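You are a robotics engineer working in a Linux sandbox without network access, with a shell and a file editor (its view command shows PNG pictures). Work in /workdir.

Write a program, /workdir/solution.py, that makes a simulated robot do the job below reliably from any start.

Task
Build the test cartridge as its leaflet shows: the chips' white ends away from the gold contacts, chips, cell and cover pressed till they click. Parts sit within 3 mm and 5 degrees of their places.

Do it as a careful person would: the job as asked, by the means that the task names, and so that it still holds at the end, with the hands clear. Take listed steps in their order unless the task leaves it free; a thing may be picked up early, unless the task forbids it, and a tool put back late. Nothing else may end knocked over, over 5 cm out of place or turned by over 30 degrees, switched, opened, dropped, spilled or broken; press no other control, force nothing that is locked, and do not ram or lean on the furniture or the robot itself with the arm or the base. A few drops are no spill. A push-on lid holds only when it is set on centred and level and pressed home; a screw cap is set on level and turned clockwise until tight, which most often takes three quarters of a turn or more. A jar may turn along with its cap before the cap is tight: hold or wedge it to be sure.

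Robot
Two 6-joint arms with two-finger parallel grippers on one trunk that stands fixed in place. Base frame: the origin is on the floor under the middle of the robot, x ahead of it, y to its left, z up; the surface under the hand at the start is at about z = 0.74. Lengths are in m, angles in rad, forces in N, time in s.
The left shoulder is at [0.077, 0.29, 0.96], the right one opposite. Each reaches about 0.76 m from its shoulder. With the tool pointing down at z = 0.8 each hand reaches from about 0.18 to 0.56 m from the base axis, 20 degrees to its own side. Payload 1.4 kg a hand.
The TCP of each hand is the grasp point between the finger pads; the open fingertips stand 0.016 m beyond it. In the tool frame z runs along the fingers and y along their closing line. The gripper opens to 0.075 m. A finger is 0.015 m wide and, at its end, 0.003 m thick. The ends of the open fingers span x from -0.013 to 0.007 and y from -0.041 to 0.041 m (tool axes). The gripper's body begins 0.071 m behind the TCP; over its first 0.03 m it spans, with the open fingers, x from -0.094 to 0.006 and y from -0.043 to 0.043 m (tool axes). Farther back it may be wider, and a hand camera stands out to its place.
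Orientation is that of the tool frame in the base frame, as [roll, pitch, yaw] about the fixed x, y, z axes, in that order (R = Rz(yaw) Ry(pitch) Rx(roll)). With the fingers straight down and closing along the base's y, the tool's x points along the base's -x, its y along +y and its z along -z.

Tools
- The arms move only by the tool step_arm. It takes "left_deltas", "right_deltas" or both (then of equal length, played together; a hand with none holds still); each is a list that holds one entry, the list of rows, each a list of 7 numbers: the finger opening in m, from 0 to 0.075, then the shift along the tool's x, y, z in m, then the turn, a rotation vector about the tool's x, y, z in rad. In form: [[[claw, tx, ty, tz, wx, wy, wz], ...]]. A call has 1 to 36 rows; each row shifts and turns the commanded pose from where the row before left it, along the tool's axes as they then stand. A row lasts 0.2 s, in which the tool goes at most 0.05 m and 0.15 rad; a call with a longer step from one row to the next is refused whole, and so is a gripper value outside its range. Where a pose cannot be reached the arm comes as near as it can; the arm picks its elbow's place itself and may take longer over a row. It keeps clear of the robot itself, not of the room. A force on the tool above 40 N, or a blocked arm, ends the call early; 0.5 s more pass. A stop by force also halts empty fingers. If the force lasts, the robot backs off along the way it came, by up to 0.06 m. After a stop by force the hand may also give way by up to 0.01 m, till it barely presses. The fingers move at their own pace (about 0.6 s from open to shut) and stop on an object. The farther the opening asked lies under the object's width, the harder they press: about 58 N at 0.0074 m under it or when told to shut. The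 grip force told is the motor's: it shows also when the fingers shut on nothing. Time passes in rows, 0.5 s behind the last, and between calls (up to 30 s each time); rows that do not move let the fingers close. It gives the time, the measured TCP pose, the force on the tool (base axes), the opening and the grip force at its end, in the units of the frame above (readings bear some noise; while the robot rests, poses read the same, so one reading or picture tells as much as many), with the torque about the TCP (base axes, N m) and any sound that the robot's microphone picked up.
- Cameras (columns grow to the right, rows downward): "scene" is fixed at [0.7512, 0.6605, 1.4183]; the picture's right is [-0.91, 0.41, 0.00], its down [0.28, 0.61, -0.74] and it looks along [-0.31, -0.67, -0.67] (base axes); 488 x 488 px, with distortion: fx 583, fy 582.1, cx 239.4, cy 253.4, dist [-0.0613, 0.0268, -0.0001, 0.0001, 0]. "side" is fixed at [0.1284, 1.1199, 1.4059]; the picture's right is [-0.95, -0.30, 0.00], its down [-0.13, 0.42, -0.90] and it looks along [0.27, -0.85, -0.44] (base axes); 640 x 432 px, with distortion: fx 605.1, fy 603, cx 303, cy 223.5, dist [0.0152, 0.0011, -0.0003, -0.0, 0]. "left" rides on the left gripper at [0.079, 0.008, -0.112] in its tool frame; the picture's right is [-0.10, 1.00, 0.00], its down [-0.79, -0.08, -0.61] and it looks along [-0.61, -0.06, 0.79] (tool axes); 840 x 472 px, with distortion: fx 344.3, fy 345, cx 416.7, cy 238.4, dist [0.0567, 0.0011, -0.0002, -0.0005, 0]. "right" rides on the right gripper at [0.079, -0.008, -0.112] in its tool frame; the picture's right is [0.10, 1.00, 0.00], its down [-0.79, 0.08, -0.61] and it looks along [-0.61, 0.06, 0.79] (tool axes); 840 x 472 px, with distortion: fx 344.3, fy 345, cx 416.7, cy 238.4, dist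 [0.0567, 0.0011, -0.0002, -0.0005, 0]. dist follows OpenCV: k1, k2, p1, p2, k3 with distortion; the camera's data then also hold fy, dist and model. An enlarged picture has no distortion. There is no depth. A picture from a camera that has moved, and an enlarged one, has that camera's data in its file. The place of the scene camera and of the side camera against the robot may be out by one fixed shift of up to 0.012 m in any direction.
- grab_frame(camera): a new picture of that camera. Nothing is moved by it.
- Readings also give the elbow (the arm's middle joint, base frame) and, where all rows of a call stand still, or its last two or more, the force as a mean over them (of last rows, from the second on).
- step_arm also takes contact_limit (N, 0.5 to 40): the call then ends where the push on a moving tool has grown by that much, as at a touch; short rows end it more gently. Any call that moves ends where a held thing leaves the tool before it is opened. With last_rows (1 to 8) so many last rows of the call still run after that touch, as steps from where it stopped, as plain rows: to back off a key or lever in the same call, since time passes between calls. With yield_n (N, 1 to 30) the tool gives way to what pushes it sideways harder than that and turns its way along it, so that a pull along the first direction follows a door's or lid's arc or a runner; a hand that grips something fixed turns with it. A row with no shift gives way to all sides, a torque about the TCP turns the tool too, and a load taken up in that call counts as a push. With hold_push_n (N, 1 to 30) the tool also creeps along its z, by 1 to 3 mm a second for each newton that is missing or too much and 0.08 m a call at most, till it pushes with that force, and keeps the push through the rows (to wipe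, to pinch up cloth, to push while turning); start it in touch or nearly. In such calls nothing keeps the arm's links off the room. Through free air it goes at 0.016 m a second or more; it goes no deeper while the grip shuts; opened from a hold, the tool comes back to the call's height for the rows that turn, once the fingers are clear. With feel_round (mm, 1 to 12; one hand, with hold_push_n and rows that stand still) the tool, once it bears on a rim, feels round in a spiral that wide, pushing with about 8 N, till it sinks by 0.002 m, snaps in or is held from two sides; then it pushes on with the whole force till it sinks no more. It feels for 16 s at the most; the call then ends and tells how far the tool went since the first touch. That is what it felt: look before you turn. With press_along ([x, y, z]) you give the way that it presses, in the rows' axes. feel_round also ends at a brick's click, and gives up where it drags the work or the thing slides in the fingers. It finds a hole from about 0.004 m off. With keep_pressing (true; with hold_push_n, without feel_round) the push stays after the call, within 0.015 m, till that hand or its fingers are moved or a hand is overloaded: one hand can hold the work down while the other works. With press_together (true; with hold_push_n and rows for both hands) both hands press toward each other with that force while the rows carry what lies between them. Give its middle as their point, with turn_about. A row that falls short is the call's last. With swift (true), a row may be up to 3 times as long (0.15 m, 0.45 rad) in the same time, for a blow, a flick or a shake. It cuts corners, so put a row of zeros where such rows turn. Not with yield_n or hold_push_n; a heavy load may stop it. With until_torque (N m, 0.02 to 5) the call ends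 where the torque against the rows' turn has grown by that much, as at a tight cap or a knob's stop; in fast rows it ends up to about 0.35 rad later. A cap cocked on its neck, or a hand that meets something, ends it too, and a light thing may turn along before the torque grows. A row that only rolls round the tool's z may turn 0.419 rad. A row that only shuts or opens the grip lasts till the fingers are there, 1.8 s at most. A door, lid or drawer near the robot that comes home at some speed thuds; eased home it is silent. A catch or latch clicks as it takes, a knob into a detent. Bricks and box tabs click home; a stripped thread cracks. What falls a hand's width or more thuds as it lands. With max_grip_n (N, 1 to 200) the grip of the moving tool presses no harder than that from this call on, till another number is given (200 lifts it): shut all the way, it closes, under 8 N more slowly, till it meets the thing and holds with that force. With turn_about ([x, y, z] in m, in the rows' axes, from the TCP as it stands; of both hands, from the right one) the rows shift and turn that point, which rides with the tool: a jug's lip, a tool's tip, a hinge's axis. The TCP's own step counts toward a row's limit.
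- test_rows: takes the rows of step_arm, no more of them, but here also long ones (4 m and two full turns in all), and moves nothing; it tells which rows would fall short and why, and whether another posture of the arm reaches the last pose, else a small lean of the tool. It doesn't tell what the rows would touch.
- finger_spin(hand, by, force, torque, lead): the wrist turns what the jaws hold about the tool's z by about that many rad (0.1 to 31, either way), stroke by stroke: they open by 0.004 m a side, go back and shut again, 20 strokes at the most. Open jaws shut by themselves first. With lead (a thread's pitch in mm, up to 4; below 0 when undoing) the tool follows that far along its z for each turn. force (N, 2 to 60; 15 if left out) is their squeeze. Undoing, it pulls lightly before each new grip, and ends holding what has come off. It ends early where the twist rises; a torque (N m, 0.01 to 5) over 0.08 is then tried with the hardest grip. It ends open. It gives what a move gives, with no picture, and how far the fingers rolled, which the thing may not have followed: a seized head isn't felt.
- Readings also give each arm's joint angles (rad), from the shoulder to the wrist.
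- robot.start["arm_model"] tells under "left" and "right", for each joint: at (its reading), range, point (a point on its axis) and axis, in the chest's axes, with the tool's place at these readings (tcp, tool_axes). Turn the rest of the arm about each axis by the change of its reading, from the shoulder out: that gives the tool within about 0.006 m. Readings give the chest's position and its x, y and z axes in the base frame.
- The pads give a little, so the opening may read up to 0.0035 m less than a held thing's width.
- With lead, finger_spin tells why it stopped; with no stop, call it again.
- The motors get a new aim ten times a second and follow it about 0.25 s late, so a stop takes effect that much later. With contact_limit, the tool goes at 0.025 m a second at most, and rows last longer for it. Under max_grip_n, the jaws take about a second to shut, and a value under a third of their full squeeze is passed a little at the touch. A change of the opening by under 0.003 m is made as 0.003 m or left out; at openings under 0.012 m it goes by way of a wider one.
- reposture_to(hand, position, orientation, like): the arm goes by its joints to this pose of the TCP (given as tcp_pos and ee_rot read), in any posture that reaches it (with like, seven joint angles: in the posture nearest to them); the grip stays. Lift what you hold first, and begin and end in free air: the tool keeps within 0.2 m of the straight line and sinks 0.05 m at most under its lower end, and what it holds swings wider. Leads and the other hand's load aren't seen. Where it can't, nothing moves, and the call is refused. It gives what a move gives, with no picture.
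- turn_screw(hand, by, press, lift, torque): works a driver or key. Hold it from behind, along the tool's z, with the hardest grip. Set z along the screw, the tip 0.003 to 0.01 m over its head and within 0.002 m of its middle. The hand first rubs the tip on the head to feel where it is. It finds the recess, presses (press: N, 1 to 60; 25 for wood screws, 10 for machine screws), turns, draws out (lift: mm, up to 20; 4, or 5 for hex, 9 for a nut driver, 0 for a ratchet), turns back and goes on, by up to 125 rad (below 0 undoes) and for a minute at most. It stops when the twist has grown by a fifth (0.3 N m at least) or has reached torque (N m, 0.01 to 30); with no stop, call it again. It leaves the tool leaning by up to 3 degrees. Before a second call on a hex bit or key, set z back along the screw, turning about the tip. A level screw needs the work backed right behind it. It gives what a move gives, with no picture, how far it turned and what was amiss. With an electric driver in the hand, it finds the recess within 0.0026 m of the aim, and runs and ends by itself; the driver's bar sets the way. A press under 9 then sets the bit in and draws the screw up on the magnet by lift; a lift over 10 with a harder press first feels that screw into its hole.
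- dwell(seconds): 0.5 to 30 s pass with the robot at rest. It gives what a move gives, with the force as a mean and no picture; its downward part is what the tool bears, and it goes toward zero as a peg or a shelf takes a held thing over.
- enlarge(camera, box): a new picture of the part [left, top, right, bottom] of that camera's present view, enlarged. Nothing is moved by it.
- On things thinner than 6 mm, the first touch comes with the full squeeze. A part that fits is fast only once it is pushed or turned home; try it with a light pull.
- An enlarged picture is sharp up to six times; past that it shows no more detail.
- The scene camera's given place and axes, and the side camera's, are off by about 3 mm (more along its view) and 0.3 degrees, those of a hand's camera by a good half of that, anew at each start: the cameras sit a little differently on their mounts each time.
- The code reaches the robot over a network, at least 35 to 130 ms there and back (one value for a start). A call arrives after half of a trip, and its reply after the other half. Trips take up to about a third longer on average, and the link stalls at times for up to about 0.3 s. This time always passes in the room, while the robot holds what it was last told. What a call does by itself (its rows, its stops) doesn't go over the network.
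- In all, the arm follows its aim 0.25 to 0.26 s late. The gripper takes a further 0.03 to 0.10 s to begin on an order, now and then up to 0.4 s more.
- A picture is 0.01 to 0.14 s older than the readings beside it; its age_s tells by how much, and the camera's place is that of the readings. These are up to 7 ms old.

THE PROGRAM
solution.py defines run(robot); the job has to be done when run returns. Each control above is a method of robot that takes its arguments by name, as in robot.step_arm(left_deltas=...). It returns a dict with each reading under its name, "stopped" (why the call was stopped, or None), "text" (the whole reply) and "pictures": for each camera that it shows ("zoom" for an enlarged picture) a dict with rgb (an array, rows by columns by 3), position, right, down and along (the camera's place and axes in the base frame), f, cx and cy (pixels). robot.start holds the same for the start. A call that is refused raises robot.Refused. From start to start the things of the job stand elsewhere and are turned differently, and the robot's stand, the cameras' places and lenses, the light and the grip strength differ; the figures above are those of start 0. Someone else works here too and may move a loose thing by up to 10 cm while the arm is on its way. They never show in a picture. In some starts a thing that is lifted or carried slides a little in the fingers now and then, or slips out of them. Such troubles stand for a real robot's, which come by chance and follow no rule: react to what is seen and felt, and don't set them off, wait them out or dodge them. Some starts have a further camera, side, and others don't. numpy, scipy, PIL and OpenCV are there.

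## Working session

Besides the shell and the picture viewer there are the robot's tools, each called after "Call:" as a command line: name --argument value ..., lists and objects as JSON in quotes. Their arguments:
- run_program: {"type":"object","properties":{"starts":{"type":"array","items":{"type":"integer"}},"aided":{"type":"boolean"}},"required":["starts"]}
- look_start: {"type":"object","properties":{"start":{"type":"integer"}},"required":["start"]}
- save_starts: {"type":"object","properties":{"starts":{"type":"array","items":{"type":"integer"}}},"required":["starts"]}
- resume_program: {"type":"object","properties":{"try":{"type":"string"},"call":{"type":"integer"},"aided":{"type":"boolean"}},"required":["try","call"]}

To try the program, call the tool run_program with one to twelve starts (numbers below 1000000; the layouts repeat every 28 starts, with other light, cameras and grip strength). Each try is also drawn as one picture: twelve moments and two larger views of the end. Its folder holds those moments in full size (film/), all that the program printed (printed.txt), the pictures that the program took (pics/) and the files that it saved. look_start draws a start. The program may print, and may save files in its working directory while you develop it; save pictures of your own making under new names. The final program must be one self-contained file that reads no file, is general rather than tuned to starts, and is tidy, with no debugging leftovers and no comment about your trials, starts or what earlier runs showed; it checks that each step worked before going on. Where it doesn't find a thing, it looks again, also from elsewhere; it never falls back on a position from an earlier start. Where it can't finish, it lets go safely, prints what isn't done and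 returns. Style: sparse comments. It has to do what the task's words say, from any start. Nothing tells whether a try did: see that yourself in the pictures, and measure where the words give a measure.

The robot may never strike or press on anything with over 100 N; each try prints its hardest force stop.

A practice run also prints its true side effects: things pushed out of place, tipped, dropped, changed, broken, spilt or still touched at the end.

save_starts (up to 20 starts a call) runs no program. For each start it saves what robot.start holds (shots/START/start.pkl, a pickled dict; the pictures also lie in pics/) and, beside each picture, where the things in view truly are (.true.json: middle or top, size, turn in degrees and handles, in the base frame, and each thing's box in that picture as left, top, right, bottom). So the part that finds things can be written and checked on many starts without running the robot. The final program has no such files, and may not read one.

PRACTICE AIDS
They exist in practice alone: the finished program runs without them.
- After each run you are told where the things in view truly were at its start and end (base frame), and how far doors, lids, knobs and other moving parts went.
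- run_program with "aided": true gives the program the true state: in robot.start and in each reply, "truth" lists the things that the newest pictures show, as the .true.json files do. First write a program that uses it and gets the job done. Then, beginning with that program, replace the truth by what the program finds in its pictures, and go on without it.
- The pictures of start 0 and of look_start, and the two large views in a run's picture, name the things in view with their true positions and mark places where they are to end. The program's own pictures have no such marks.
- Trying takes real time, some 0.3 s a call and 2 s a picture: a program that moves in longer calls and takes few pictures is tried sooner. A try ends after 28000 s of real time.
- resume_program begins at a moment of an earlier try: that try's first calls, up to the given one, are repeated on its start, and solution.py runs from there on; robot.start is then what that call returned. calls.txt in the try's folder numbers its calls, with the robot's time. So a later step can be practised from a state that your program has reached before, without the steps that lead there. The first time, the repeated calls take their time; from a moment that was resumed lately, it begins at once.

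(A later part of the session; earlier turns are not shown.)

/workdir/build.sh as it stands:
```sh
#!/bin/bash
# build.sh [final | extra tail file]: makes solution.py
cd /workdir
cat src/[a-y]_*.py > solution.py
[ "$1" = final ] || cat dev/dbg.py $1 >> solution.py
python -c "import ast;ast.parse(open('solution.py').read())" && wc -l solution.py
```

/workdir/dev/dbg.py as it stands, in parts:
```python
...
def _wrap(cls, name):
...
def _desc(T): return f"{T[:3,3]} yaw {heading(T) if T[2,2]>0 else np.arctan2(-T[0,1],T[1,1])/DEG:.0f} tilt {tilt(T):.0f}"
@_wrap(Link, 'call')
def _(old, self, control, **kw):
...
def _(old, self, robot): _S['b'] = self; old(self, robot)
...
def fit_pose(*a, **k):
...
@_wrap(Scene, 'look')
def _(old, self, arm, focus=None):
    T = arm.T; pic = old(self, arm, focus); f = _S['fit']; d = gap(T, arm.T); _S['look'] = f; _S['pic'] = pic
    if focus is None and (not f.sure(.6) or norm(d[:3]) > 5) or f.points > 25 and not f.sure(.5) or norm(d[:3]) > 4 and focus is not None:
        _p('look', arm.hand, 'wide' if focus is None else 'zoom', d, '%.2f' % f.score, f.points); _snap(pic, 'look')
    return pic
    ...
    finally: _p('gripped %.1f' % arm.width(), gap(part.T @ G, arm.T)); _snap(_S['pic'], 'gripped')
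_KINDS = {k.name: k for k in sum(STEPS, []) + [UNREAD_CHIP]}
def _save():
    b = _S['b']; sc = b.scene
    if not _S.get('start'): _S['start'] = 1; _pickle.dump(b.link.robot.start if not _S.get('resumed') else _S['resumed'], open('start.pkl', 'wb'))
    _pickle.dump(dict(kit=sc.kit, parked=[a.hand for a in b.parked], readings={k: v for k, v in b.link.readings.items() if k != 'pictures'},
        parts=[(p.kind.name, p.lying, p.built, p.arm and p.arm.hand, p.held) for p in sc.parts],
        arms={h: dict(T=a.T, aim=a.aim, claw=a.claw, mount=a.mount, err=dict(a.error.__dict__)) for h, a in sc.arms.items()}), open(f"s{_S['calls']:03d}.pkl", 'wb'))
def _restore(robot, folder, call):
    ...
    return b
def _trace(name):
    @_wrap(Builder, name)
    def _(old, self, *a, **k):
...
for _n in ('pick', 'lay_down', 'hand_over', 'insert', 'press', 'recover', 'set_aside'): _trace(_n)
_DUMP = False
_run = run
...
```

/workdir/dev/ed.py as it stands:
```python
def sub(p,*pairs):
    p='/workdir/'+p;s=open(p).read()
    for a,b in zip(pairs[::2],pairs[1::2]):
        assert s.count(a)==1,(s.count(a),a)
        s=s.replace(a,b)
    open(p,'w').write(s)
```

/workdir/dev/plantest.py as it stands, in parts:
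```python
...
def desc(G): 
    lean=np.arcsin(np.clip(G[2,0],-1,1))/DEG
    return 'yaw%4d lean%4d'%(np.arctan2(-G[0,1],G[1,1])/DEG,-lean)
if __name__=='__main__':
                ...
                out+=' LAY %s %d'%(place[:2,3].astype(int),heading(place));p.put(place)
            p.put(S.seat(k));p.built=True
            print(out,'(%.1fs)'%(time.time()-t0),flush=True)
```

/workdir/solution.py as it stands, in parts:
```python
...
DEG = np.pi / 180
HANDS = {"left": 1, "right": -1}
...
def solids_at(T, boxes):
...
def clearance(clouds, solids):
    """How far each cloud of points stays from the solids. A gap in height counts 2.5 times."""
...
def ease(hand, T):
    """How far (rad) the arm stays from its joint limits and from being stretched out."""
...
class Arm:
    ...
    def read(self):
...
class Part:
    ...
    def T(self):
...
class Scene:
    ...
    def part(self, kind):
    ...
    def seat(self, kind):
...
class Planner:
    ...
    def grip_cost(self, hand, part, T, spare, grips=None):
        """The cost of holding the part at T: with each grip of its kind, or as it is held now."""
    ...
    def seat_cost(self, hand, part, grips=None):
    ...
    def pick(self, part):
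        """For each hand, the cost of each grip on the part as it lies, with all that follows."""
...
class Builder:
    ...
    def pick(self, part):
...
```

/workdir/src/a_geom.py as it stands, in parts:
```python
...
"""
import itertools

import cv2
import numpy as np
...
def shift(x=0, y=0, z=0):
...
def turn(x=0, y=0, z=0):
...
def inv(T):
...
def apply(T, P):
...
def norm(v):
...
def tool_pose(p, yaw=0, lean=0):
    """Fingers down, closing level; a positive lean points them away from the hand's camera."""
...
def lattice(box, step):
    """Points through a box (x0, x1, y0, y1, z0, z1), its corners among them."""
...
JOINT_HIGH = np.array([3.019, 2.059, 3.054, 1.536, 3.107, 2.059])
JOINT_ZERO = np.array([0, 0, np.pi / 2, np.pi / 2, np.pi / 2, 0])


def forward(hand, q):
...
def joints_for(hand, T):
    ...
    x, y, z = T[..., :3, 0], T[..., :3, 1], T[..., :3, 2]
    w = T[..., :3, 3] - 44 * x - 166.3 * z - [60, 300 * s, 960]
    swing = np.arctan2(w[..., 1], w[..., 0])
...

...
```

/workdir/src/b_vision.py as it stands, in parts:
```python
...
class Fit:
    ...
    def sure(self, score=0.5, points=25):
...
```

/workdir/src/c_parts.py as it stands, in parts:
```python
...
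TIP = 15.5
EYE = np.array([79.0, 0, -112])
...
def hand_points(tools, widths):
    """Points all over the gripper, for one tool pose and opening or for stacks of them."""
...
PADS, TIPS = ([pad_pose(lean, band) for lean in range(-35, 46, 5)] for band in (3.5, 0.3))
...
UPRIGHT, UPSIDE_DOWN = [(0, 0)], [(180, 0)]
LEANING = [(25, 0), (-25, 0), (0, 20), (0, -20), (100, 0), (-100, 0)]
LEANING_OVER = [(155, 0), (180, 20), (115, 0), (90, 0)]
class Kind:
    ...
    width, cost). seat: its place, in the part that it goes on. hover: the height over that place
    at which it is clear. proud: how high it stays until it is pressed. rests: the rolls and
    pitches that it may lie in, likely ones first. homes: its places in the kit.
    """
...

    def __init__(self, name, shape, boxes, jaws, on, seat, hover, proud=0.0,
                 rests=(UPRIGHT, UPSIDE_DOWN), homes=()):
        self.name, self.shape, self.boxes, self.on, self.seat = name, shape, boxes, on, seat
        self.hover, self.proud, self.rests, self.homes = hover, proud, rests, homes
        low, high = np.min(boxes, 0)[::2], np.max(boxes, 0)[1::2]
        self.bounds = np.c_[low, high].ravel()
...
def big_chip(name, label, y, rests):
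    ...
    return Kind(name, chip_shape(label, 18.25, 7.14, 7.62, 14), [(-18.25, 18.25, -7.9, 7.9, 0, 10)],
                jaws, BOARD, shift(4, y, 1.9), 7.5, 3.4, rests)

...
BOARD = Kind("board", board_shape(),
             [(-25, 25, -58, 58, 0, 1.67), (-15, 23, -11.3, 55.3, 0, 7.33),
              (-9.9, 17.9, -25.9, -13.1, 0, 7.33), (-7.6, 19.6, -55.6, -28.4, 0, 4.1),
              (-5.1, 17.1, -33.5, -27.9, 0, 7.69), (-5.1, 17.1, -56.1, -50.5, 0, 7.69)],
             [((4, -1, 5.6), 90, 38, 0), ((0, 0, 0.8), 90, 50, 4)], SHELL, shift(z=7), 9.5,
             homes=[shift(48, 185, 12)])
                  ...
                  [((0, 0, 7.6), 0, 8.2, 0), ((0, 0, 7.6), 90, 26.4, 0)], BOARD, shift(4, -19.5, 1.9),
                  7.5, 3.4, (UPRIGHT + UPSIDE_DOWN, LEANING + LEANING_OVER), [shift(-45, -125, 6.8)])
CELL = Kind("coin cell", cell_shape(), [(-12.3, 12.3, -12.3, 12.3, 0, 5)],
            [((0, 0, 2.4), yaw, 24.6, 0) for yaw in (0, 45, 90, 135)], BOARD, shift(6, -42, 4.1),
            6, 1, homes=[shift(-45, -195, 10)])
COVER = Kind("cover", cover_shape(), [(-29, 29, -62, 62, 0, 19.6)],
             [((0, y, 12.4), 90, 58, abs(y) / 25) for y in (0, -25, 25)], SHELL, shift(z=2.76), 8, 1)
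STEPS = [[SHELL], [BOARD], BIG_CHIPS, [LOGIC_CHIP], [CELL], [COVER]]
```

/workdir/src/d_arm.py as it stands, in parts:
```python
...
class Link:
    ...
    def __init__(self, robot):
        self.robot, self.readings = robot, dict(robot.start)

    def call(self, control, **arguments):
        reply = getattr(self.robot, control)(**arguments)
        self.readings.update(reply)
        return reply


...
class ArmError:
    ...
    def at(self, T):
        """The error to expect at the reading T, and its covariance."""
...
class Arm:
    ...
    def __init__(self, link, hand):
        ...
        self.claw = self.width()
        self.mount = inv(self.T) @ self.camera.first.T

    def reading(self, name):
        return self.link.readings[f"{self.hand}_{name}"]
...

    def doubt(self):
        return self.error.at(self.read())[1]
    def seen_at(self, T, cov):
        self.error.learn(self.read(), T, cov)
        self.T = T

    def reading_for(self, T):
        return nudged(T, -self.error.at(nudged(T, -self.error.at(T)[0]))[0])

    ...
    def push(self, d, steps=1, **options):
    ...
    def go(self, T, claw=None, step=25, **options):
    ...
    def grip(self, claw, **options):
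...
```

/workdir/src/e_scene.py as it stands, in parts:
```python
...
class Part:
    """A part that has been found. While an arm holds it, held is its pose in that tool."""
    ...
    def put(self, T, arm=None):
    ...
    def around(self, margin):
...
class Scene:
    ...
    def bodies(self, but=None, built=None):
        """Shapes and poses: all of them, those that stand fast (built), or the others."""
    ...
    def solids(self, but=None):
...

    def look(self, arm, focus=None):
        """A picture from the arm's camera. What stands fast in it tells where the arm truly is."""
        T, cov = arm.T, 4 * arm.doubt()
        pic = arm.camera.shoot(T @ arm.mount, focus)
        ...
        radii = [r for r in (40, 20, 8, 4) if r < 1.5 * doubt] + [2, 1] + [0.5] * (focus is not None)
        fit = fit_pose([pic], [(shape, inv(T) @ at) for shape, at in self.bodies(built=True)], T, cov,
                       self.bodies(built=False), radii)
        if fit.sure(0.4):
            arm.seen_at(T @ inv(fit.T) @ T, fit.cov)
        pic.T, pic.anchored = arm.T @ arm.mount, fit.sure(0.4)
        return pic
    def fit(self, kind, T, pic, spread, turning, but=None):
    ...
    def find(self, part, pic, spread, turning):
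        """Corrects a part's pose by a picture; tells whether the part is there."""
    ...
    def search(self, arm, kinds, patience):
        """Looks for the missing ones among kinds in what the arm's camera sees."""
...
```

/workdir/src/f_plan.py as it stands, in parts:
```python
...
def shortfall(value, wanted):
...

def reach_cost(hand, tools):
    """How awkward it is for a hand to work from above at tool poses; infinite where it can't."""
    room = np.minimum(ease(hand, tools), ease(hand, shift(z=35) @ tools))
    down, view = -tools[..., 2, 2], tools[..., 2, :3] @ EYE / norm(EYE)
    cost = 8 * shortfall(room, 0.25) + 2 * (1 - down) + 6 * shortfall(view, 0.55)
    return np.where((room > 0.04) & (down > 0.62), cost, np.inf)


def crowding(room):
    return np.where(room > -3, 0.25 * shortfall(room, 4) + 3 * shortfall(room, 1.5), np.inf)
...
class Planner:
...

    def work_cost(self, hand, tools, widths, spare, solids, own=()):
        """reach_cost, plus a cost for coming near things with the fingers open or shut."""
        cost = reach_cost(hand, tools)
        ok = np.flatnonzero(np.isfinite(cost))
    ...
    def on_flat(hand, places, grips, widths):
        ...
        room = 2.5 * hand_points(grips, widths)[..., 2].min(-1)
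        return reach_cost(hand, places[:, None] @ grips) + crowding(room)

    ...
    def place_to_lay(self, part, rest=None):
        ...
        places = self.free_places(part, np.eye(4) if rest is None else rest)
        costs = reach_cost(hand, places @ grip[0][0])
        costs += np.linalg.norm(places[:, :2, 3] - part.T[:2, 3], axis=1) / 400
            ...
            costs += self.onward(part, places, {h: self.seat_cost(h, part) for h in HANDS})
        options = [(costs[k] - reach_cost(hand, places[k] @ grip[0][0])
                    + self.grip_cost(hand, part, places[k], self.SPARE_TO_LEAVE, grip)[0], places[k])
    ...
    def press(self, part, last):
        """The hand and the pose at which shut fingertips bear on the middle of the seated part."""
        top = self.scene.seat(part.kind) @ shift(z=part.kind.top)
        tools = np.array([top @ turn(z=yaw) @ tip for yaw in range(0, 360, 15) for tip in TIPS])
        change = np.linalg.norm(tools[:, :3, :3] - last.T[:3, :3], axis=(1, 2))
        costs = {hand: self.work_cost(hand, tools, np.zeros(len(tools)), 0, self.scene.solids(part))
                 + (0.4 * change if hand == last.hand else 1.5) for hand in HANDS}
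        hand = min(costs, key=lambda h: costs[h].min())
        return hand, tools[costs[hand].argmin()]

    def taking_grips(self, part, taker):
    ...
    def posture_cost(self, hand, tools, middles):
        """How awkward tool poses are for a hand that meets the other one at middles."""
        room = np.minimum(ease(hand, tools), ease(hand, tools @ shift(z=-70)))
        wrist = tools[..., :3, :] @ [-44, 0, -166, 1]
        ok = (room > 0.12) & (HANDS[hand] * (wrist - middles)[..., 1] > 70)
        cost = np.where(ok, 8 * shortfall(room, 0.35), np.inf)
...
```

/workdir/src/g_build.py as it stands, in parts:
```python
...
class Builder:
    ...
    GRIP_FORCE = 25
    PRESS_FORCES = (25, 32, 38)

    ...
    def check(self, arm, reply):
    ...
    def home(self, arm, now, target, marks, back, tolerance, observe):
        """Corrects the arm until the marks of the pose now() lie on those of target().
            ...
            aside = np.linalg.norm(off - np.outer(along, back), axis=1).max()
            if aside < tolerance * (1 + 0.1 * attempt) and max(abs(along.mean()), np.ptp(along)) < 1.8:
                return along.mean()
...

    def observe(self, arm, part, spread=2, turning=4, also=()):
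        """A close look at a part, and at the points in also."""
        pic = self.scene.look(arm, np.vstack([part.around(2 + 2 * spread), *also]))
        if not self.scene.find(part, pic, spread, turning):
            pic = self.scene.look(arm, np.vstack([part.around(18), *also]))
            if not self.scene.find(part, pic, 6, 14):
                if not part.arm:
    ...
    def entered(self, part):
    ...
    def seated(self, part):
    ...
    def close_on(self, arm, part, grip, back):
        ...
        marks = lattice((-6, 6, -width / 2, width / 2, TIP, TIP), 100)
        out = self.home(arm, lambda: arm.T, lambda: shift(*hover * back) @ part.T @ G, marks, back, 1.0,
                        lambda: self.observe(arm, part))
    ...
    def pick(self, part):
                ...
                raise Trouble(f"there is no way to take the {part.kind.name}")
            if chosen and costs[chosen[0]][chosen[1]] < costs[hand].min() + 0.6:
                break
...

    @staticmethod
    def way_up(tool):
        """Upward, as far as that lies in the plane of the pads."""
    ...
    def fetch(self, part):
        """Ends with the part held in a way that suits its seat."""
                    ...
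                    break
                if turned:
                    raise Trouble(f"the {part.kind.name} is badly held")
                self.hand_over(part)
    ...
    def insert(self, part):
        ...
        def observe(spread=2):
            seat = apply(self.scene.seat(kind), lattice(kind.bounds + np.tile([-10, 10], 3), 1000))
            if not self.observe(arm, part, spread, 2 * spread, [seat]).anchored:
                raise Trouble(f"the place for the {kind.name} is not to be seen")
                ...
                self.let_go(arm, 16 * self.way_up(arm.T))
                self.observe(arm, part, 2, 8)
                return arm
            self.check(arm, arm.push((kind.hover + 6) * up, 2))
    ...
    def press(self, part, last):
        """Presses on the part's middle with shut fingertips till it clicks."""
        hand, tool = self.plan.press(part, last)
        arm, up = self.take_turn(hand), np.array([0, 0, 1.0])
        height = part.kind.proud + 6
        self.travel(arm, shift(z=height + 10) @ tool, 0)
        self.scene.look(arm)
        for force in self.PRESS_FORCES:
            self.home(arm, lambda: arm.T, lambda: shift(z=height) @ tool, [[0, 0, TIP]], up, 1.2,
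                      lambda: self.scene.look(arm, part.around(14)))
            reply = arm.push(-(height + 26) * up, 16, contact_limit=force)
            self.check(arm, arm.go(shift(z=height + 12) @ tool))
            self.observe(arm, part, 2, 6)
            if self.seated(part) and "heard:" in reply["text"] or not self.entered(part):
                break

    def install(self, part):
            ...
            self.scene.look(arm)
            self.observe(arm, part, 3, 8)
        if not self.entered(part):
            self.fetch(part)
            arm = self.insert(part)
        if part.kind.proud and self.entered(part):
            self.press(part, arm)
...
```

```bash
cd /workdir && cat > dev/off.py <<'EOF'
"offline: a Builder restored from a saved state"
from lib import *
exec(open('/workdir/dev/dbg.py').read().split('_DUMP = False')[0].split('@_wrap(Link')[0])
src=open('/workdir/dev/dbg.py').read()
exec(src[src.index('_KINDS ='):src.index('def _trace')])
def desc(G):
    lean=np.arcsin(np.clip(G[2,0],-1,1))/DEG
    return 'yaw%4d lean%4d'%(np.arctan2(-G[0,1],G[1,1])/DEG,-lean)
def restore(folder,call): return _restore(None,folder,call)
np.set_printoptions(precision=2,suppress=True,linewidth=170)
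EOF
cd dev && python - <<'EOF'
from off import *
b=restore('015_start0',16);sc=b.scene;p=sc.part(BOARD);pl=b.plan;k=BOARD
tot=pl.pick(p)
for h in HANDS:
    here=pl.grip_cost(h,p,p.T,10);seat=pl.seat_cost(h,p)
    for g in np.argsort(tot[h])[:6]:
        G=k.grips[g];P=hand_points(G,k.widths[g]+10)
        print(h,g,k.widths[g],desc(p.T@G),'tot %.1f here %.1f seat %.1f own %.1f'%(tot[h][g],here[g],seat[g],k.costs[g]),'low %.1f'%P[:,2].min(),'ease %.2f %.2f'%(ease(h,p.T@G),ease(h,sc.seat(k)@G)), 'ownroom %.2f'%clearance(P,solids_at(np.eye(4),k.boxes)))
b=restore('015_start0',44);sc=b.scene;p=sc.part(BOARD);pl=b.plan;k=BOARD
tot=pl.pick(p)
for h in HANDS:
    here=pl.grip_cost(h,p,p.T,10);seat=pl.seat_cost(h,p)
    for g in np.argsort(tot[h])[:6]:
        G=k.grips[g];P=hand_points(G,k.widths[g]+10)
        print(h,g,k.widths[g],desc(p.T@G),'tot %.1f here %.1f seat %.1f own %.1f'%(tot[h][g],here[g],seat[g],k.costs[g]),'low %.1f'%P[:,2].min(),'ease %.2f %.2f'%(ease(h,p.T@G),ease(h,sc.seat(k)@G)), 'ownroom %.2f'%clearance(P,solids_at(np.eye(4),k.boxes)))
EOF
cat ../runs/015_start0/calls.txt | sed -n 16,37p | tr '\n' ';'; diff <(sed -n '/^BOARD/,/^BIG/p' ../runs/015_start0/solution.py) <(sed -n '/^BOARD/,/^BIG/p' ../src/c_parts.py)
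```

```text
left 547 50 yaw  89 lean -20 tot 13.9 here 1.8 seat 8.1 own 4.0 low -3.7 ease 0.08 0.10 ownroom 5.00
left 546 50 yaw  89 lean -25 tot 14.0 here 1.9 seat 8.1 own 4.0 low -3.7 ease 0.08 0.11 ownroom 5.00
left 627 50 yaw -90 lean  40 tot 17.0 here 3.9 seat 9.0 own 4.0 low -3.5 ease 0.09 0.41 ownroom 5.00
left 1080 50 yaw -90 lean -79 tot inf here inf seat inf own 6.0 low -78.9 ease -1.00 -1.00 ownroom 5.00
left 1081 50 yaw -90 lean -74 tot inf here inf seat inf own 6.0 low -71.0 ease -1.00 -1.00 ownroom 5.00
left 1082 50 yaw -90 lean -69 tot inf here inf seat inf own 6.0 low -62.7 ease -1.00 -1.00 ownroom 5.00
right 0 38 yaw  89 lean -35 tot inf here inf seat inf own 0.0 low 1.1 ease -1.00 -1.00 ownroom -1.39
right 1 38 yaw  89 lean -30 tot inf here inf seat inf own 0.0 low 1.1 ease -1.00 -1.00 ownroom -1.36
right 2 38 yaw  89 lean -25 tot inf here inf seat inf own 0.0 low 1.1 ease -1.00 -1.00 ownroom -1.33
right 3 38 yaw  89 lean -20 tot inf here inf seat inf own 0.0 low 1.1 ease -1.00 -1.00 ownroom -1.30
right 4 38 yaw  89 lean -15 tot inf here inf seat inf own 0.0 low 1.2 ease -1.00 -1.00 ownroom -1.27
right 5 38 yaw  89 lean -10 tot inf here inf seat inf own 0.0 low 1.2 ease -1.00 -1.00 ownroom -1.24
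left 598 50 yaw  89 lean -19 tot 9.8 here 1.8 seat 2.0 own 6.0 low 0.7 ease 0.09 0.10 ownroom 5.00
left 597 50 yaw  89 lean -24 tot 9.9 here 1.9 seat 2.0 own 6.0 low 0.7 ease 0.08 0.11 ownroom 5.00
left 547 50 yaw  89 lean -19 tot 13.9 here 1.7 seat 8.1 own 4.0 low -3.7 ease 0.09 0.10 ownroom 5.00
left 546 50 yaw  89 lean -24 tot 13.9 here 1.8 seat 8.1 own 4.0 low -3.7 ease 0.08 0.11 ownroom 5.00
left 548 50 yaw  89 lean -14 tot 13.9 here 1.7 seat 8.2 own 4.0 low -3.6 ease 0.09 0.08 ownroom 5.00
left 564 50 yaw  89 lean -19 tot 14.2 here 1.8 seat 8.1 own 4.3 low -1.9 ease 0.09 0.10 ownroom 5.00
right 0 38 yaw  89 lean -34 tot inf here inf seat inf own 0.0 low 1.1 ease -1.00 -1.00 ownroom -1.39
right 1 38 yaw  89 lean -29 tot inf here inf seat inf own 0.0 low 1.1 ease -1.00 -1.00 ownroom -1.36
right 2 38 yaw  89 lean -24 tot inf here inf seat inf own 0.0 low 1.1 ease -1.00 -1.00 ownroom -1.33
right 3 38 yaw  89 lean -19 tot inf here inf seat inf own 0.0 low 1.1 ease -1.00 -1.00 ownroom -1.30
right 4 38 yaw  89 lean -14 tot inf here inf seat inf own 0.0 low 1.2 ease -1.00 -1.00 ownroom -1.27
right 5 38 yaw  89 lean  -9 tot inf here inf seat inf own 0.0 low 1.2 ease -1.00 -1.00 ownroom -1.24
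16 20.5 s enlarge;17 26.8 s step_arm;18 26.9 s grab_frame;19 27.2 s enlarge;20 29.1 s step_arm;21 29.3 s grab_frame;22 29.5 s enlarge;23 31.3 s step_arm;24 31.4 s grab_frame;25 31.7 s enlarge;26 33.5 s step_arm;27 33.6 s grab_frame;28 33.8 s enlarge;29 35.5 s step_arm;30 35.6 s enlarge;31 37.5 s step_arm;32 37.6 s enlarge;33 38.9 s step_arm;34 39.0 s enlarge;35 40.6 s step_arm;36 41.7 s step_arm;37 41.8 s enlarge;
```

```bash
cd /workdir
python - <<'EOF'
import sys; sys.path.insert(0,'dev')
from ed import sub
sub('src/d_arm.py',
'''        self.robot, self.readings = robot, dict(robot.start)
''','''        self.robot, self.readings, self.clicks = robot, dict(robot.start), 0
''',
'''        self.readings.update(reply)
        return reply''','''        self.readings.update(reply)
        self.clicks += bool(re.search("heard:.*(snap|click)", reply["text"]))
        return reply''',
'''        self.mount = inv(self.T) @ self.camera.first.T
''','''        self.mount = inv(self.T) @ self.camera.first.T
        self.drift = np.zeros(3)
''',
'''    def doubt(self):''','''    def ease(self, T):
        return ease(self.hand, shift(*-self.drift) @ T)

    def doubt(self):''',
'''        self.T = T

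    def reading_for''','''        self.T = T
        self.drift = self.error.at(tool_pose((500, 100 * HANDS[self.hand], 800), 0, 20))[0][:3]

    def reading_for''')
sub('src/a_geom.py','import itertools\n','import itertools\nimport re\n')
sub('src/e_scene.py',
'''    def look(self, arm, focus=None):
        """A picture from the arm's camera. What stands fast in it tells where the arm truly is."""
        T, cov = arm.T, 4 * arm.doubt()''','''    def look(self, arm, focus=None, at_work=False):
        """A picture from the arm's camera. What stands fast in it tells where the arm truly is.

        at_work leaves the kit out of that, since the cartridge has a little play in its jig.
        """
        T, cov = arm.T, 4 * arm.doubt()
        fast, rest = self.bodies(built=True), self.bodies(built=False)
        if at_work and len(fast) > 2:
            rest.append(fast.pop(0))''',
'''        fit = fit_pose([pic], [(shape, inv(T) @ at) for shape, at in self.bodies(built=True)], T, cov,
                       self.bodies(built=False), radii)
        if fit.sure(0.4):
            arm.seen_at(T @ inv(fit.T) @ T, fit.cov)
''','''        fit = fit_pose([pic], [(shape, inv(T) @ at) for shape, at in fast], T, cov, rest, radii)
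        if fit.sure(0.4):
            arm.seen_at(T @ inv(fit.T) @ T, fit.cov)
            for other in self.arms.values():
                if not other.error.sightings:
                    other.drift = arm.drift
''')
sub('src/f_plan.py',
'''def reach_cost(hand, tools):
    """How awkward it is for a hand to work from above at tool poses; infinite where it can't."""
    room = np.minimum(ease(hand, tools), ease(hand, shift(z=35) @ tools))
    down, view = -tools[..., 2, 2], tools[..., 2, :3] @ EYE / norm(EYE)
    cost = 8 * shortfall(room, 0.25) + 2 * (1 - down) + 6 * shortfall(view, 0.55)
    return np.where((room > 0.04) & (down > 0.62), cost, np.inf)


''','',
'''    def work_cost(self, hand, tools, widths, spare, solids, own=()):
        """reach_cost, plus a cost for coming near things with the fingers open or shut."""
        cost = reach_cost(hand, tools)''','''    def reach_cost(self, hand, tools):
        """How awkward it is for a hand to work from above at tool poses; infinite if it can't."""
        arm = self.scene.arms[hand]
        room = np.minimum(arm.ease(tools), arm.ease(shift(z=25) @ tools))
        down, view = -tools[..., 2, 2], tools[..., 2, :3] @ EYE / norm(EYE)
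        cost = 10 * shortfall(room, 0.25) + 2 * (1 - down) + 6 * shortfall(view, 0.55)
        return np.where((room > 0.01) & (down > 0.62), cost, np.inf)

    def work_cost(self, hand, tools, widths, spare, solids, own=()):
        """reach_cost, plus a cost for coming near things with the fingers open or shut."""
        cost = self.reach_cost(hand, tools)''',
'''    @staticmethod
    def on_flat(hand, places, grips, widths):''','''    def on_flat(self, hand, places, grips, widths):''',
'return reach_cost(hand, places[:, None] @ grips)','return self.reach_cost(hand, places[:, None] @ grips)',
'costs = reach_cost(hand, places @ grip[0][0])','costs = self.reach_cost(hand, places @ grip[0][0])',
'costs[k] - reach_cost(hand','costs[k] - self.reach_cost(hand',
'''        """The hand and the pose at which shut fingertips bear on the middle of the seated part."""
        top = self.scene.seat(part.kind) @ shift(z=part.kind.top)
        tools = np.array([top @ turn(z=yaw) @ tip for yaw in range(0, 360, 15) for tip in TIPS])
        change = np.linalg.norm(tools[:, :3, :3] - last.T[:3, :3], axis=(1, 2))
        costs = {hand: self.work_cost(hand, tools, np.zeros(len(tools)), 0, self.scene.solids(part))
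                 + (0.4 * change if hand == last.hand else 1.5) for hand in HANDS}
        hand = min(costs, key=lambda h: costs[h].min())
        return hand, tools[costs[hand].argmin()]
''','''        """The hand, pose and opening at which both fingertips bear on the seated part.

        The wrist is soft, so the push runs along the line from it to the fingertips.
        """
        kind = part.kind
        top = self.scene.seat(kind) @ shift(z=kind.top)
        tools, widths = map(np.array, zip(*[(top @ turn(z=yaw + flip) @ tip, width) for yaw, width in kind.presses
                                            for flip in (0, 180) for tip in TIPS]))
        askew = tools[:, :2, :] @ WRIST - top[:2, 3]
        tools[:, :2, 3] += 0.04 * askew
        change = np.linalg.norm(tools[:, :3, :3] - last.T[:3, :3], axis=(1, 2))
        costs = {hand: self.work_cost(hand, tools, widths, 0, self.scene.solids(part))
                 + (np.linalg.norm(askew, axis=1) / 35) ** 2
                 + (0.4 * change if hand == last.hand else 1.5) for hand in HANDS}
        hand = min(costs, key=lambda h: costs[h].min())
        return hand, tools[costs[hand].argmin()], widths[costs[hand].argmin()]
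''',
'''        room = np.minimum(ease(hand, tools), ease(hand, tools @ shift(z=-70)))
        wrist = tools[..., :3, :] @ [-44, 0, -166, 1]
''','''        arm = self.scene.arms[hand]
        room = np.minimum(arm.ease(tools), arm.ease(tools @ shift(z=-70)))
        wrist = tools[..., :3, :] @ WRIST
''')
sub('src/a_geom.py',
'''JOINT_ZERO = np.array([0, 0, np.pi / 2, np.pi / 2, np.pi / 2, 0])
''','''JOINT_ZERO = np.array([0, 0, np.pi / 2, np.pi / 2, np.pi / 2, 0])
WRIST = np.array([-44, 0, -166.3, 1])  # in the tool's frame
''',
'''    w = T[..., :3, 3] - 44 * x - 166.3 * z - [60, 300 * s, 960]''','''    w = T[..., :3, :] @ WRIST - [60, 300 * s, 960]''')
sub('src/c_parts.py',
'''    at which it is clear. proud: how high it stays until it is pressed. rests: the rolls and
    pitches that it may lie in, likely ones first. homes: its places in the kit.''','''    at which it is clear. proud: how high it stays until it is pressed. presses: how the fingers
    may stand on it for that, each (yaw, opening). rests: the rolls and pitches that it may lie
    in, likely ones first. homes: its places in the kit.''',
'''hover, proud=0.0,
''','''hover, proud=0.0, presses=(),
''',
'''        self.hover, self.proud, self.rests, self.homes = hover, proud, rests, homes
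''','''        self.hover, self.proud, self.presses = hover, proud, presses
        self.rests, self.homes = rests, homes
''',
'7.5, 3.4, rests)','7.5, 3.4, [(90, 22)], rests)',
'''7.5, 3.4, (UPRIGHT + UPSIDE_DOWN, LEANING + LEANING_OVER), [shift(-45, -125, 6.8)])''','''7.5, 3.4, [(90, 14)], (UPRIGHT + UPSIDE_DOWN, LEANING + LEANING_OVER),
                  [shift(-45, -125, 6.8)])''',
'''            6, 1, homes=''','''            6, 1, [(yaw, 12) for yaw in range(0, 180, 30)], homes=''',
'''SHELL, shift(z=2.76), 8, 1)''','''SHELL, shift(z=2.76), 8, 1,
             [(0, 50), (90, 30)])''')
sub('src/g_build.py',
'PRESS_FORCES = (25, 32, 38)','PRESS_FORCES = (22, 30, 36)',
'''and max(abs(along.mean()), np.ptp(along)) < 1.8:''','''and abs(along.mean()) < 3 and np.ptp(along) < 1.8:''',
'''    def observe(self, arm, part, spread=2, turning=4, also=()):
        """A close look at a part, and at the points in also."""
        pic = self.scene.look(arm, np.vstack([part.around(2 + 2 * spread), *also]))
        if not self.scene.find(part, pic, spread, turning):
            pic = self.scene.look(arm, np.vstack([part.around(18), *also]))
''','''    def observe(self, arm, part, spread=2, turning=4, at_work=False):
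        """A close look at a part and, at_work, at its seat too."""
        also = [Part(part.kind, self.scene.seat(part.kind)).around(10)] if at_work else []
        pic = self.scene.look(arm, np.vstack([part.around(2 + 2 * spread), *also]), at_work)
        if not self.scene.find(part, pic, spread, turning):
            pic = self.scene.look(arm, np.vstack([part.around(18), *also]), at_work)
''',
'''marks, back, 1.0,''','''marks, back, 1.2,''',
'''costs[hand].min() + 0.6:''','''costs[hand].min() + 1.2:''',
'''                if turned:
''','''                if turned or part.held[2, 2] < -0.3:
''',
'''            seat = apply(self.scene.seat(kind), lattice(kind.bounds + np.tile([-10, 10], 3), 1000))
            if not self.observe(arm, part, spread, 2 * spread, [seat]).anchored:''','''            if not self.observe(arm, part, spread, 2 * spread, True).anchored:''',
'''                self.observe(arm, part, 2, 8)
                return arm''','''                self.observe(arm, part, 2, 8, True)
                return arm''',
'''        """Presses on the part's middle with shut fingertips till it clicks."""
        hand, tool = self.plan.press(part, last)
''','''        """Presses on the part with both fingertips till it clicks."""
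        hand, tool, opening = self.plan.press(part, last)
''',
'''@ tool, 0)
        self.scene.look(arm)
        for force in self.PRESS_FORCES:
            self.home(arm, lambda: arm.T, lambda: shift(z=height) @ tool, [[0, 0, TIP]], up, 1.2,
                      lambda: self.scene.look(arm, part.around(14)))
            reply = arm.push(-(height + 26) * up, 16, contact_limit=force)
            self.check(arm, arm.go(shift(z=height + 12) @ tool))
            self.observe(arm, part, 2, 6)
            if self.seated(part) and "heard:" in reply["text"] or not self.entered(part):
                break
''','''@ tool, opening)
        self.scene.look(arm)
        for force in self.PRESS_FORCES:
            self.home(arm, lambda: arm.T, lambda: shift(z=height) @ tool, [[0, 0, TIP]], up, 1.0,
                      lambda: self.scene.look(arm, part.around(14), True))
            arm.push(-(height + force) * up, 12, contact_limit=force)
            self.check(arm, arm.go(shift(z=height + 12) @ tool))
            self.observe(arm, part, 2, 6, True)
            if self.seated(part) and self.link.clicks or not self.entered(part):
                break
''',
'''            self.observe(arm, part, 3, 8)
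        if not self.entered(part):
            self.fetch(part)
''','''            self.observe(arm, part, 3, 8, True)
        self.link.clicks = 0
        if not self.entered(part):
            self.fetch(part)
''',
'''        if part.kind.proud and self.entered(part):''','''        if part.kind.presses and self.entered(part):''')
sub('dev/dbg.py','''def _(old, self, arm, focus=None):
    T = arm.T; pic = old(self, arm, focus)''','''def _(old, self, arm, focus=None, at_work=False):
    T = arm.T; pic = old(self, arm, focus, at_work)''',
"mount=a.mount, err","mount=a.mount, drift=a.drift, err")
sub('dev/plantest.py','''            p.put(S.seat(k));p.built=True
''','''            p.put(S.seat(k));p.built=True
            if k.presses and np.isfinite(d): h,T,w=pl.press(p,a);out+=' PRESS %s %s s%d'%(h[0],desc(T),norm((T@WRIST-p.T[:,3])[:2]))
''')
EOF
cd dev; time python plantest.py 0 9 17 23 | cut -c1-230
```

```text
 0 board         PICK l 2.9 w38 yaw -90 lean  25 SEAT l 0.6 w38 yaw -90 lean  25 (0.2s)
 0 program chip  PICK l 1.6 w36 yaw -44 lean  -4 SEAT l 1.6 w36 yaw  90 lean  -4 PRESS l yaw -90 lean  20 s15 (0.2s)
 0 picture chip  PICK r 7.0 w36 yaw  21 lean   0 MEET [370 -50 861] SEAT l 2.2 w15 yaw   0 lean  34 PRESS l yaw -90 lean  20 s15 (0.8s)
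 0 memory chip   PICK l 7.0 w36 yaw   9 lean   0 MEET [370 -50 861] SEAT r 1.7 w15 yaw   0 lean  29 PRESS l yaw -90 lean  20 s15 (0.8s)
 0 logic chip    PICK r 2.8 w26 yaw  90 lean  25 SEAT r 1.4 w26 yaw  90 lean  25 PRESS r yaw  90 lean  25 s32 (0.2s)
 0 coin cell     PICK r 2.1 w24 yaw  90 lean  25 SEAT r 0.7 w24 yaw  90 lean  25 PRESS r yaw  59 lean  20 s15 (0.2s)
 0 cover         PICK r 5.4 w58 yaw 135 lean -19 LAY [ 345 -155] 29 PICK l 0.9 w58 yaw -60 lean  20 SEAT l 0.8 w58 yaw -90 lean  20 PRESS l yaw   0 lean  20 s15 (0.5s)
 9 board         PICK l 5.1 w38 yaw  90 lean -35 LAY [345  95] -14 PICK r 0.4 w38 yaw  75 lean  15 SEAT r 0.1 w38 yaw  90 lean  15 (0.4s)
 9 program chip  PICK l 3.5 w15 yaw-114 lean   0 LAY [380 130] 45 PICK r 0.5 w15 yaw  45 lean  20 SEAT r 0.4 w15 yaw   0 lean  20 PRESS r yaw  90 lean  20 s15 (0.7s)
 9 picture chip  PICK l 10.3 w36 yaw   0 lean  40 NO MEETING (0.5s)
 9 memory chip   PICK r 0.4 w36 yaw -59 lean  15 SEAT r 0.3 w36 yaw  90 lean  15 PRESS r yaw  90 lean  15 s1 (0.3s)
 9 logic chip    PICK r 1.0 w26 yaw  90 lean   9 SEAT r 0.0 w26 yaw  90 lean   9 PRESS r yaw  90 lean  15 s1 (0.2s)
 9 coin cell     PICK r 1.2 w24 yaw  90 lean   5 SEAT r 0.6 w24 yaw  90 lean   5 PRESS r yaw  90 lean  15 s1 (0.3s)
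 9 cover         PICK r 1.6 w58 yaw 100 lean   9 SEAT r 0.2 w58 yaw  90 lean   9 PRESS r yaw  90 lean  15 s1 (0.2s)
17 board         PICK l 1.9 w38 yaw -90 lean   5 SEAT l 0.0 w38 yaw -90 lean   5 (0.2s)
17 program chip  PICK l 10.1 w36 yaw -14 lean  34 MEET [370 -50 861] LAY [380 -55] -30 PICK l 0.3 w36 yaw  59 lean   0 SEAT l 0.3 w36 yaw  90 lean   0 PRESS l yaw  90 lean   9 s18 (0.9s)
17 picture chip  PICK l 3.3 w15 yaw -30 lean   0 LAY [380 330] 165 PICK l 0.3 w36 yaw  74 lean   0 SEAT l 0.3 w36 yaw -90 lean   0 PRESS l yaw  90 lean   9 s18 (0.6s)
17 memory chip   PICK l 7.5 w36 yaw  51 lean  25 MEET [370 -50 861] LAY [380 -55] -59 PICK l 0.3 w36 yaw-150 lean   5 SEAT l 0.3 w36 yaw -90 lean   5 PRESS l yaw -90 lean  15 s1 (1.0s)
17 logic chip    PICK l 1.1 w26 yaw -90 lean  20 SEAT l 0.1 w26 yaw -90 lean  20 PRESS l yaw -90 lean  15 s1 (0.2s)
17 coin cell     PICK l 3.5 w24 yaw -90 lean  29 SEAT l 1.1 w24 yaw -90 lean  29 PRESS l yaw -90 lean  15 s1 (0.5s)
17 cover         PICK r 7.3 w58 yaw  74 lean  45 SEAT r 3.0 w58 yaw  90 lean  45 PRESS l yaw   0 lean  15 s1 (0.3s)
23 board         PICK l 5.1 w38 yaw  90 lean -35 LAY [345  95] -14 PICK r 0.4 w38 yaw  75 lean  15 SEAT r 0.1 w38 yaw  90 lean  15 (0.5s)
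23 program chip  PICK r 7.0 w36 yaw  19 lean   0 MEET [370 -50 861] SEAT l 1.6 w15 yaw   0 lean  34 PRESS r yaw  90 lean  20 s15 (1.0s)
23 picture chip  PICK l 3.5 w36 yaw -75 lean   0 LAY [380  95] -59 PICK r 0.5 w36 yaw  30 lean  20 SEAT r 0.4 w36 yaw  90 lean  20 PRESS r yaw  90 lean  20 s15 (0.8s)
23 memory chip   PICK r 0.4 w36 yaw -59 lean  15 SEAT r 0.3 w36 yaw  90 lean  15 PRESS r yaw  90 lean  15 s1 (0.2s)
23 logic chip    PICK r 1.0 w26 yaw  90 lean   9 SEAT r 0.0 w26 yaw  90 lean   9 PRESS r yaw  90 lean  15 s1 (0.2s)
23 coin cell     PICK r 1.2 w24 yaw  90 lean   5 SEAT r 0.6 w24 yaw  90 lean   5 PRESS r yaw  90 lean  15 s1 (0.2s)
23 cover         PICK r 1.7 w58 yaw -87 lean  15 SEAT r 0.1 w58 yaw  90 lean  15 PRESS r yaw   0 lean  15 s1 (0.2s)
real	0m13.291s
user	0m23.320s
sys	0m0.412s
```

```bash
cd /workdir && ./build.sh
```

```text
1918 solution.py
```

Call:
run_program --starts '[4,0]'

```text
start 4: the program ran to its end; ended at 516 s after 461 calls; force stops 0; side effects: none; picture: runs/020_start4/film.png
truly, at the start (base frame, m): cartridge board middle [0.573, 0.205, 0.767], turned -90.0 degrees; program chip middle [0.568, 0.289, 0.756], turned 103.0 degrees; picture chip middle [0.436, 0.122, 0.756], turned -99.0 degrees; memory chip middle [0.435, 0.204, 0.756], turned -121.0 degrees; logic chip middle [0.48, -0.105, 0.763], turned -90.0 degrees; coin cell middle [0.48, -0.175, 0.763], turned -90.0 degrees; cartridge cover middle [0.601, -0.135, 0.761], turned 76.0 degrees
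truly, at the end (base frame, m): cartridge board middle [0.472, 0.016, 0.76], turned -1.0 degrees; program chip middle [0.568, 0.289, 0.756], turned 103.0 degrees; picture chip middle [0.45, 0.02, 0.764], turned 0.0 degrees; memory chip middle [0.555, 0.125, 0.756], turned -105.0 degrees; logic chip middle [0.48, -0.105, 0.763], turned -90.0 degrees; coin cell middle [0.48, -0.175, 0.763], turned -90.0 degrees; cartridge cover middle [0.601, -0.135, 0.761], turned 76.0 degrees
6 -0.1  0.4  0. ] look 0.70
[404]   gripped 14.7 [-0.1 -0.2 -0.8 -0.2  0.3 -0.1]
[406] LAY_DOWN memory chip [545.  126.7 763.9] yaw -15 tilt 1 t=452 real=1037
[408]   look left wide [0. 0. 0. 0. 0. 0.] 0.40 567
[411]   look left wide [ 0.1 -0.6 -0.1  0.  -0.2 -0. ] 0.42 598
[415] PICK memory chip [543.7 126.2 751. ] yaw -30 tilt 0 t=459 real=1052
[417]   look left wide [0. 0. 0. 0. 0. 0.] 0.39 547
[418]   look left zoom [ 0.1  0.9 -0.4  0.1  0.1  0.1] 0.49 362
[418]   close left w 15.8 [541.8 127.3 770.9] yaw -30 tilt 160
[420]   home 1  [ 0.4 -0.2  1.1 -0.3  0.  -0.2] look 0.70
[423]   gripped 14.7 [-0.1 -0.4 -0.6 -0.5  0.  -0.1]
[425] INSERT memory chip [543.6 126.  765.5] yaw -30 tilt 0 t=467 real=1067
[427]   look left wide [ 0.6  0.6  0.2 -0.  -0.1 -0.1] 0.45 662
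[428]   look left zoom [0. 0. 0. 0. 0. 0.] 0.16 519
Trouble: the place for the memory chip is not to be seen
[428] RECOVER t=470 real=1075
[429]   SET_ASIDE memory chip [504.1  20.  801.7] yaw -0 tilt 0 t=472 real=1077
[431]     STOP stopped in row 14 (left hand): the force on the tool changed by as much as was asked; the 
[434] search left [485.1 127.3 897.1] yaw -0 tilt 170
[435] look left wide [-1.1  0.1 -0.7 -0.   0.1  0.1] 0.53 601
[436] identify memory chip [508.   20.1 751. ] False (1.4s)
[437] identify memory chip [489.9 -21.5 751. ] False (1.7s)
[438] identify memory chip [459.1  33.1 751. ] False (1.6s)
[439] FOUND memory chip [544.5 125.  750.4] yaw -15 tilt 1
[439] identify memory chip [539.8 124.1 751. ] True (0.6s)
[439] PICK memory chip [544.5 125.  750.4] yaw -15 tilt 1 t=482 real=1104
[441]   look left wide [0. 0. 0. 0. 0. 0.] 0.33 535
[442]   close left w 15.8 [540.9 125.8 771.1] yaw -15 tilt 160
[444]   home 1  [ 0.7  0.5  2.5 -0.3 -0.2 -0.1] look 0.74
[450]   gripped 14.7 [-0.8  0.3  0.3 -0.3  0.1 -0.2]
[452] INSERT memory chip [544.1 125.7 766.4] yaw -16 tilt 1 t=499 real=1123
[454]   look left wide [ 0.5  0.  -0.1  0.  -0.1 -0.1] 0.45 673
[455]   look left zoom [0. 0. 0. 0. 0. 0.] 0.16 508
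Trouble: the place for the memory chip is not to be seen
Giving up: the place for the memory chip is not to be seen
[455] RECOVER t=502 real=1129
[456]   SET_ASIDE memory chip [503.9  19.3 799.7] yaw -0 tilt 0 t=504 real=1130
[458]     STOP stopped in row 14 (left hand): the force on the tool changed by as much as was asked; the 
Not fitted: program chip, picture chip, memory chip, logic chip, coin cell, cover
[461] real 1146 {'step_arm': 694, 'enlarge': 276, 'grab_frame': 76} cpu 104

start 0: the program ran to its end; ended at 827 s after 559 calls; force stops 0; side effects: none; picture: runs/020_start0/film.png
truly, at the start (base frame, m): cartridge board middle [0.573, 0.205, 0.767], turned -90.0 degrees; program chip middle [0.508, 0.334, 0.745], turned 136.0 degrees; picture chip middle [0.398, -0.062, 0.745], turned -159.0 degrees; memory chip middle [0.401, 0.173, 0.745], turned 10.0 degrees; logic chip middle [0.48, -0.105, 0.763], turned -90.0 degrees; coin cell middle [0.48, -0.175, 0.763], turned -90.0 degrees; cartridge cover middle [0.591, -0.155, 0.761], turned -45.0 degrees; cartridge bottom shell middle [0.51, 0.02, 0.757], turned -90.0 degrees; cartridge kit board middle [0.525, 0.02, 0.751], turned -90.0 degrees
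truly, at the end (base frame, m): cartridge board middle [0.511, 0.02, 0.762], turned -90.0 degrees; program chip middle [0.515, 0.065, 0.765], turned -90.0 degrees; picture chip middle [0.515, 0.042, 0.765], turned -90.0 degrees; memory chip middle [0.515, 0.019, 0.765], turned -89.0 degrees; logic chip middle [0.514, -0.003, 0.77], turned -72.0 degrees; coin cell middle [0.48, -0.175, 0.763], turned -90.0 degrees; cartridge cover middle [0.591, -0.155, 0.761], turned -45.0 degrees
.6  0.1  0.4 -0.  -1.4  0.1] 0.51 143
[513]   find logic chip True [-0.2  0.   0.4 -0.3  0.2  0.6] 0.50 123
[515]   gripped 7.3 [ 0.6 -0.3 -1.3  0.1 -0.3 -0.3]
[517]   find logic chip False [0. 0. 0. 0. 0. 0.] 0.00 0
[518]   find logic chip False [0. 0. 0. 0. 0. 0.] 0.00 0
Trouble: the logic chip is not where it was
[518] RECOVER t=753 real=1473
[519]   SET_ASIDE logic chip [523.3   0.6 799.1] yaw 1 tilt 34 t=755 real=1477
[520]     STOP stopped in row 12 (left hand): the force on the tool changed by as much as was asked; the 
[523] search left [456.5  20.6 891.2] yaw -15 tilt 165
[525] find logic chip False [-0.2  0.5 -1.9 -1.8  3.2 -2.5] 0.40 32
[526] identify logic chip [ 647.6 -202.3  740. ] False (1.2s)
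[527] identify logic chip [583.8 230.1 751. ] False (1.6s)
[528] identify logic chip [497.  187.6 751. ] False (1.3s)
[529] identify logic chip [583.2 172.6 751. ] False (1.6s)
[530] identify logic chip [491.8 132.9 751. ] False (1.5s)
[531] search left [ 316.4  141.8 1005.5] yaw -1 tilt 160
[533] find logic chip True [ -1.8   0.5  -0.3 -12.4   1.1   0.2] 0.55 63
[533] FOUND logic chip [ 489.  -103.8  757.5] yaw 0 tilt 12
[533] PICK logic chip [ 489.  -103.8  757.5] yaw 0 tilt 12 t=776 real=1522
[537]   find logic chip False [ 3.2 -6.4 -2.1 -6.9 -4.   1.5] 0.09 13
[538]   find logic chip False [ 1.7  2.1 -0.6 36.9  5.3  1.9] 0.46 45
Trouble: the logic chip is not where it was
[538] RECOVER t=784 real=1534
[541] search right [ 439.2 -101.1  902.1] yaw 1 tilt 175
[543] find logic chip False [-1.3 -0.9  0.1 -0.4 -4.8  0. ] 0.26 49
[544] identify logic chip [532.4  51.3 751. ] False (1.2s)
[545] identify logic chip [497.3 249.7 751. ] False (1.5s)
[546] identify logic chip [ 651.1 -180.6  740. ] False (1.3s)
[547] identify logic chip [491.  190.1 751. ] False (1.8s)
[548] identify logic chip [491.3 134.7 751. ] False (1.9s)
[550] search left [ 315.8  142.3 1003.4] yaw -1 tilt 161
[552] find logic chip True [ -1.6   0.2  -0.4 -14.3   1.5  -1.2] 0.57 63
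[552] FOUND logic chip [ 489.1 -104.   757.4] yaw -1 tilt 14
[552] PICK logic chip [ 489.1 -104.   757.4] yaw -1 tilt 14 t=812 real=1579
[556]   find logic chip False [ 2.3 -3.2 -3.9  0.6  0.7  2.2] 0.10 11
[557]   find logic chip False [ 3.1  0.7 -0.7 30.6 -4.8 -0.8] 0.45 24
Trouble: the logic chip is not where it was
Giving up: the logic chip is not where it was
[557] RECOVER t=821 real=1591
Not fitted: logic chip, coin cell, cover
[559] real 1596 {'step_arm': 1131, 'enlarge': 305, 'grab_frame': 79} cpu 87
```

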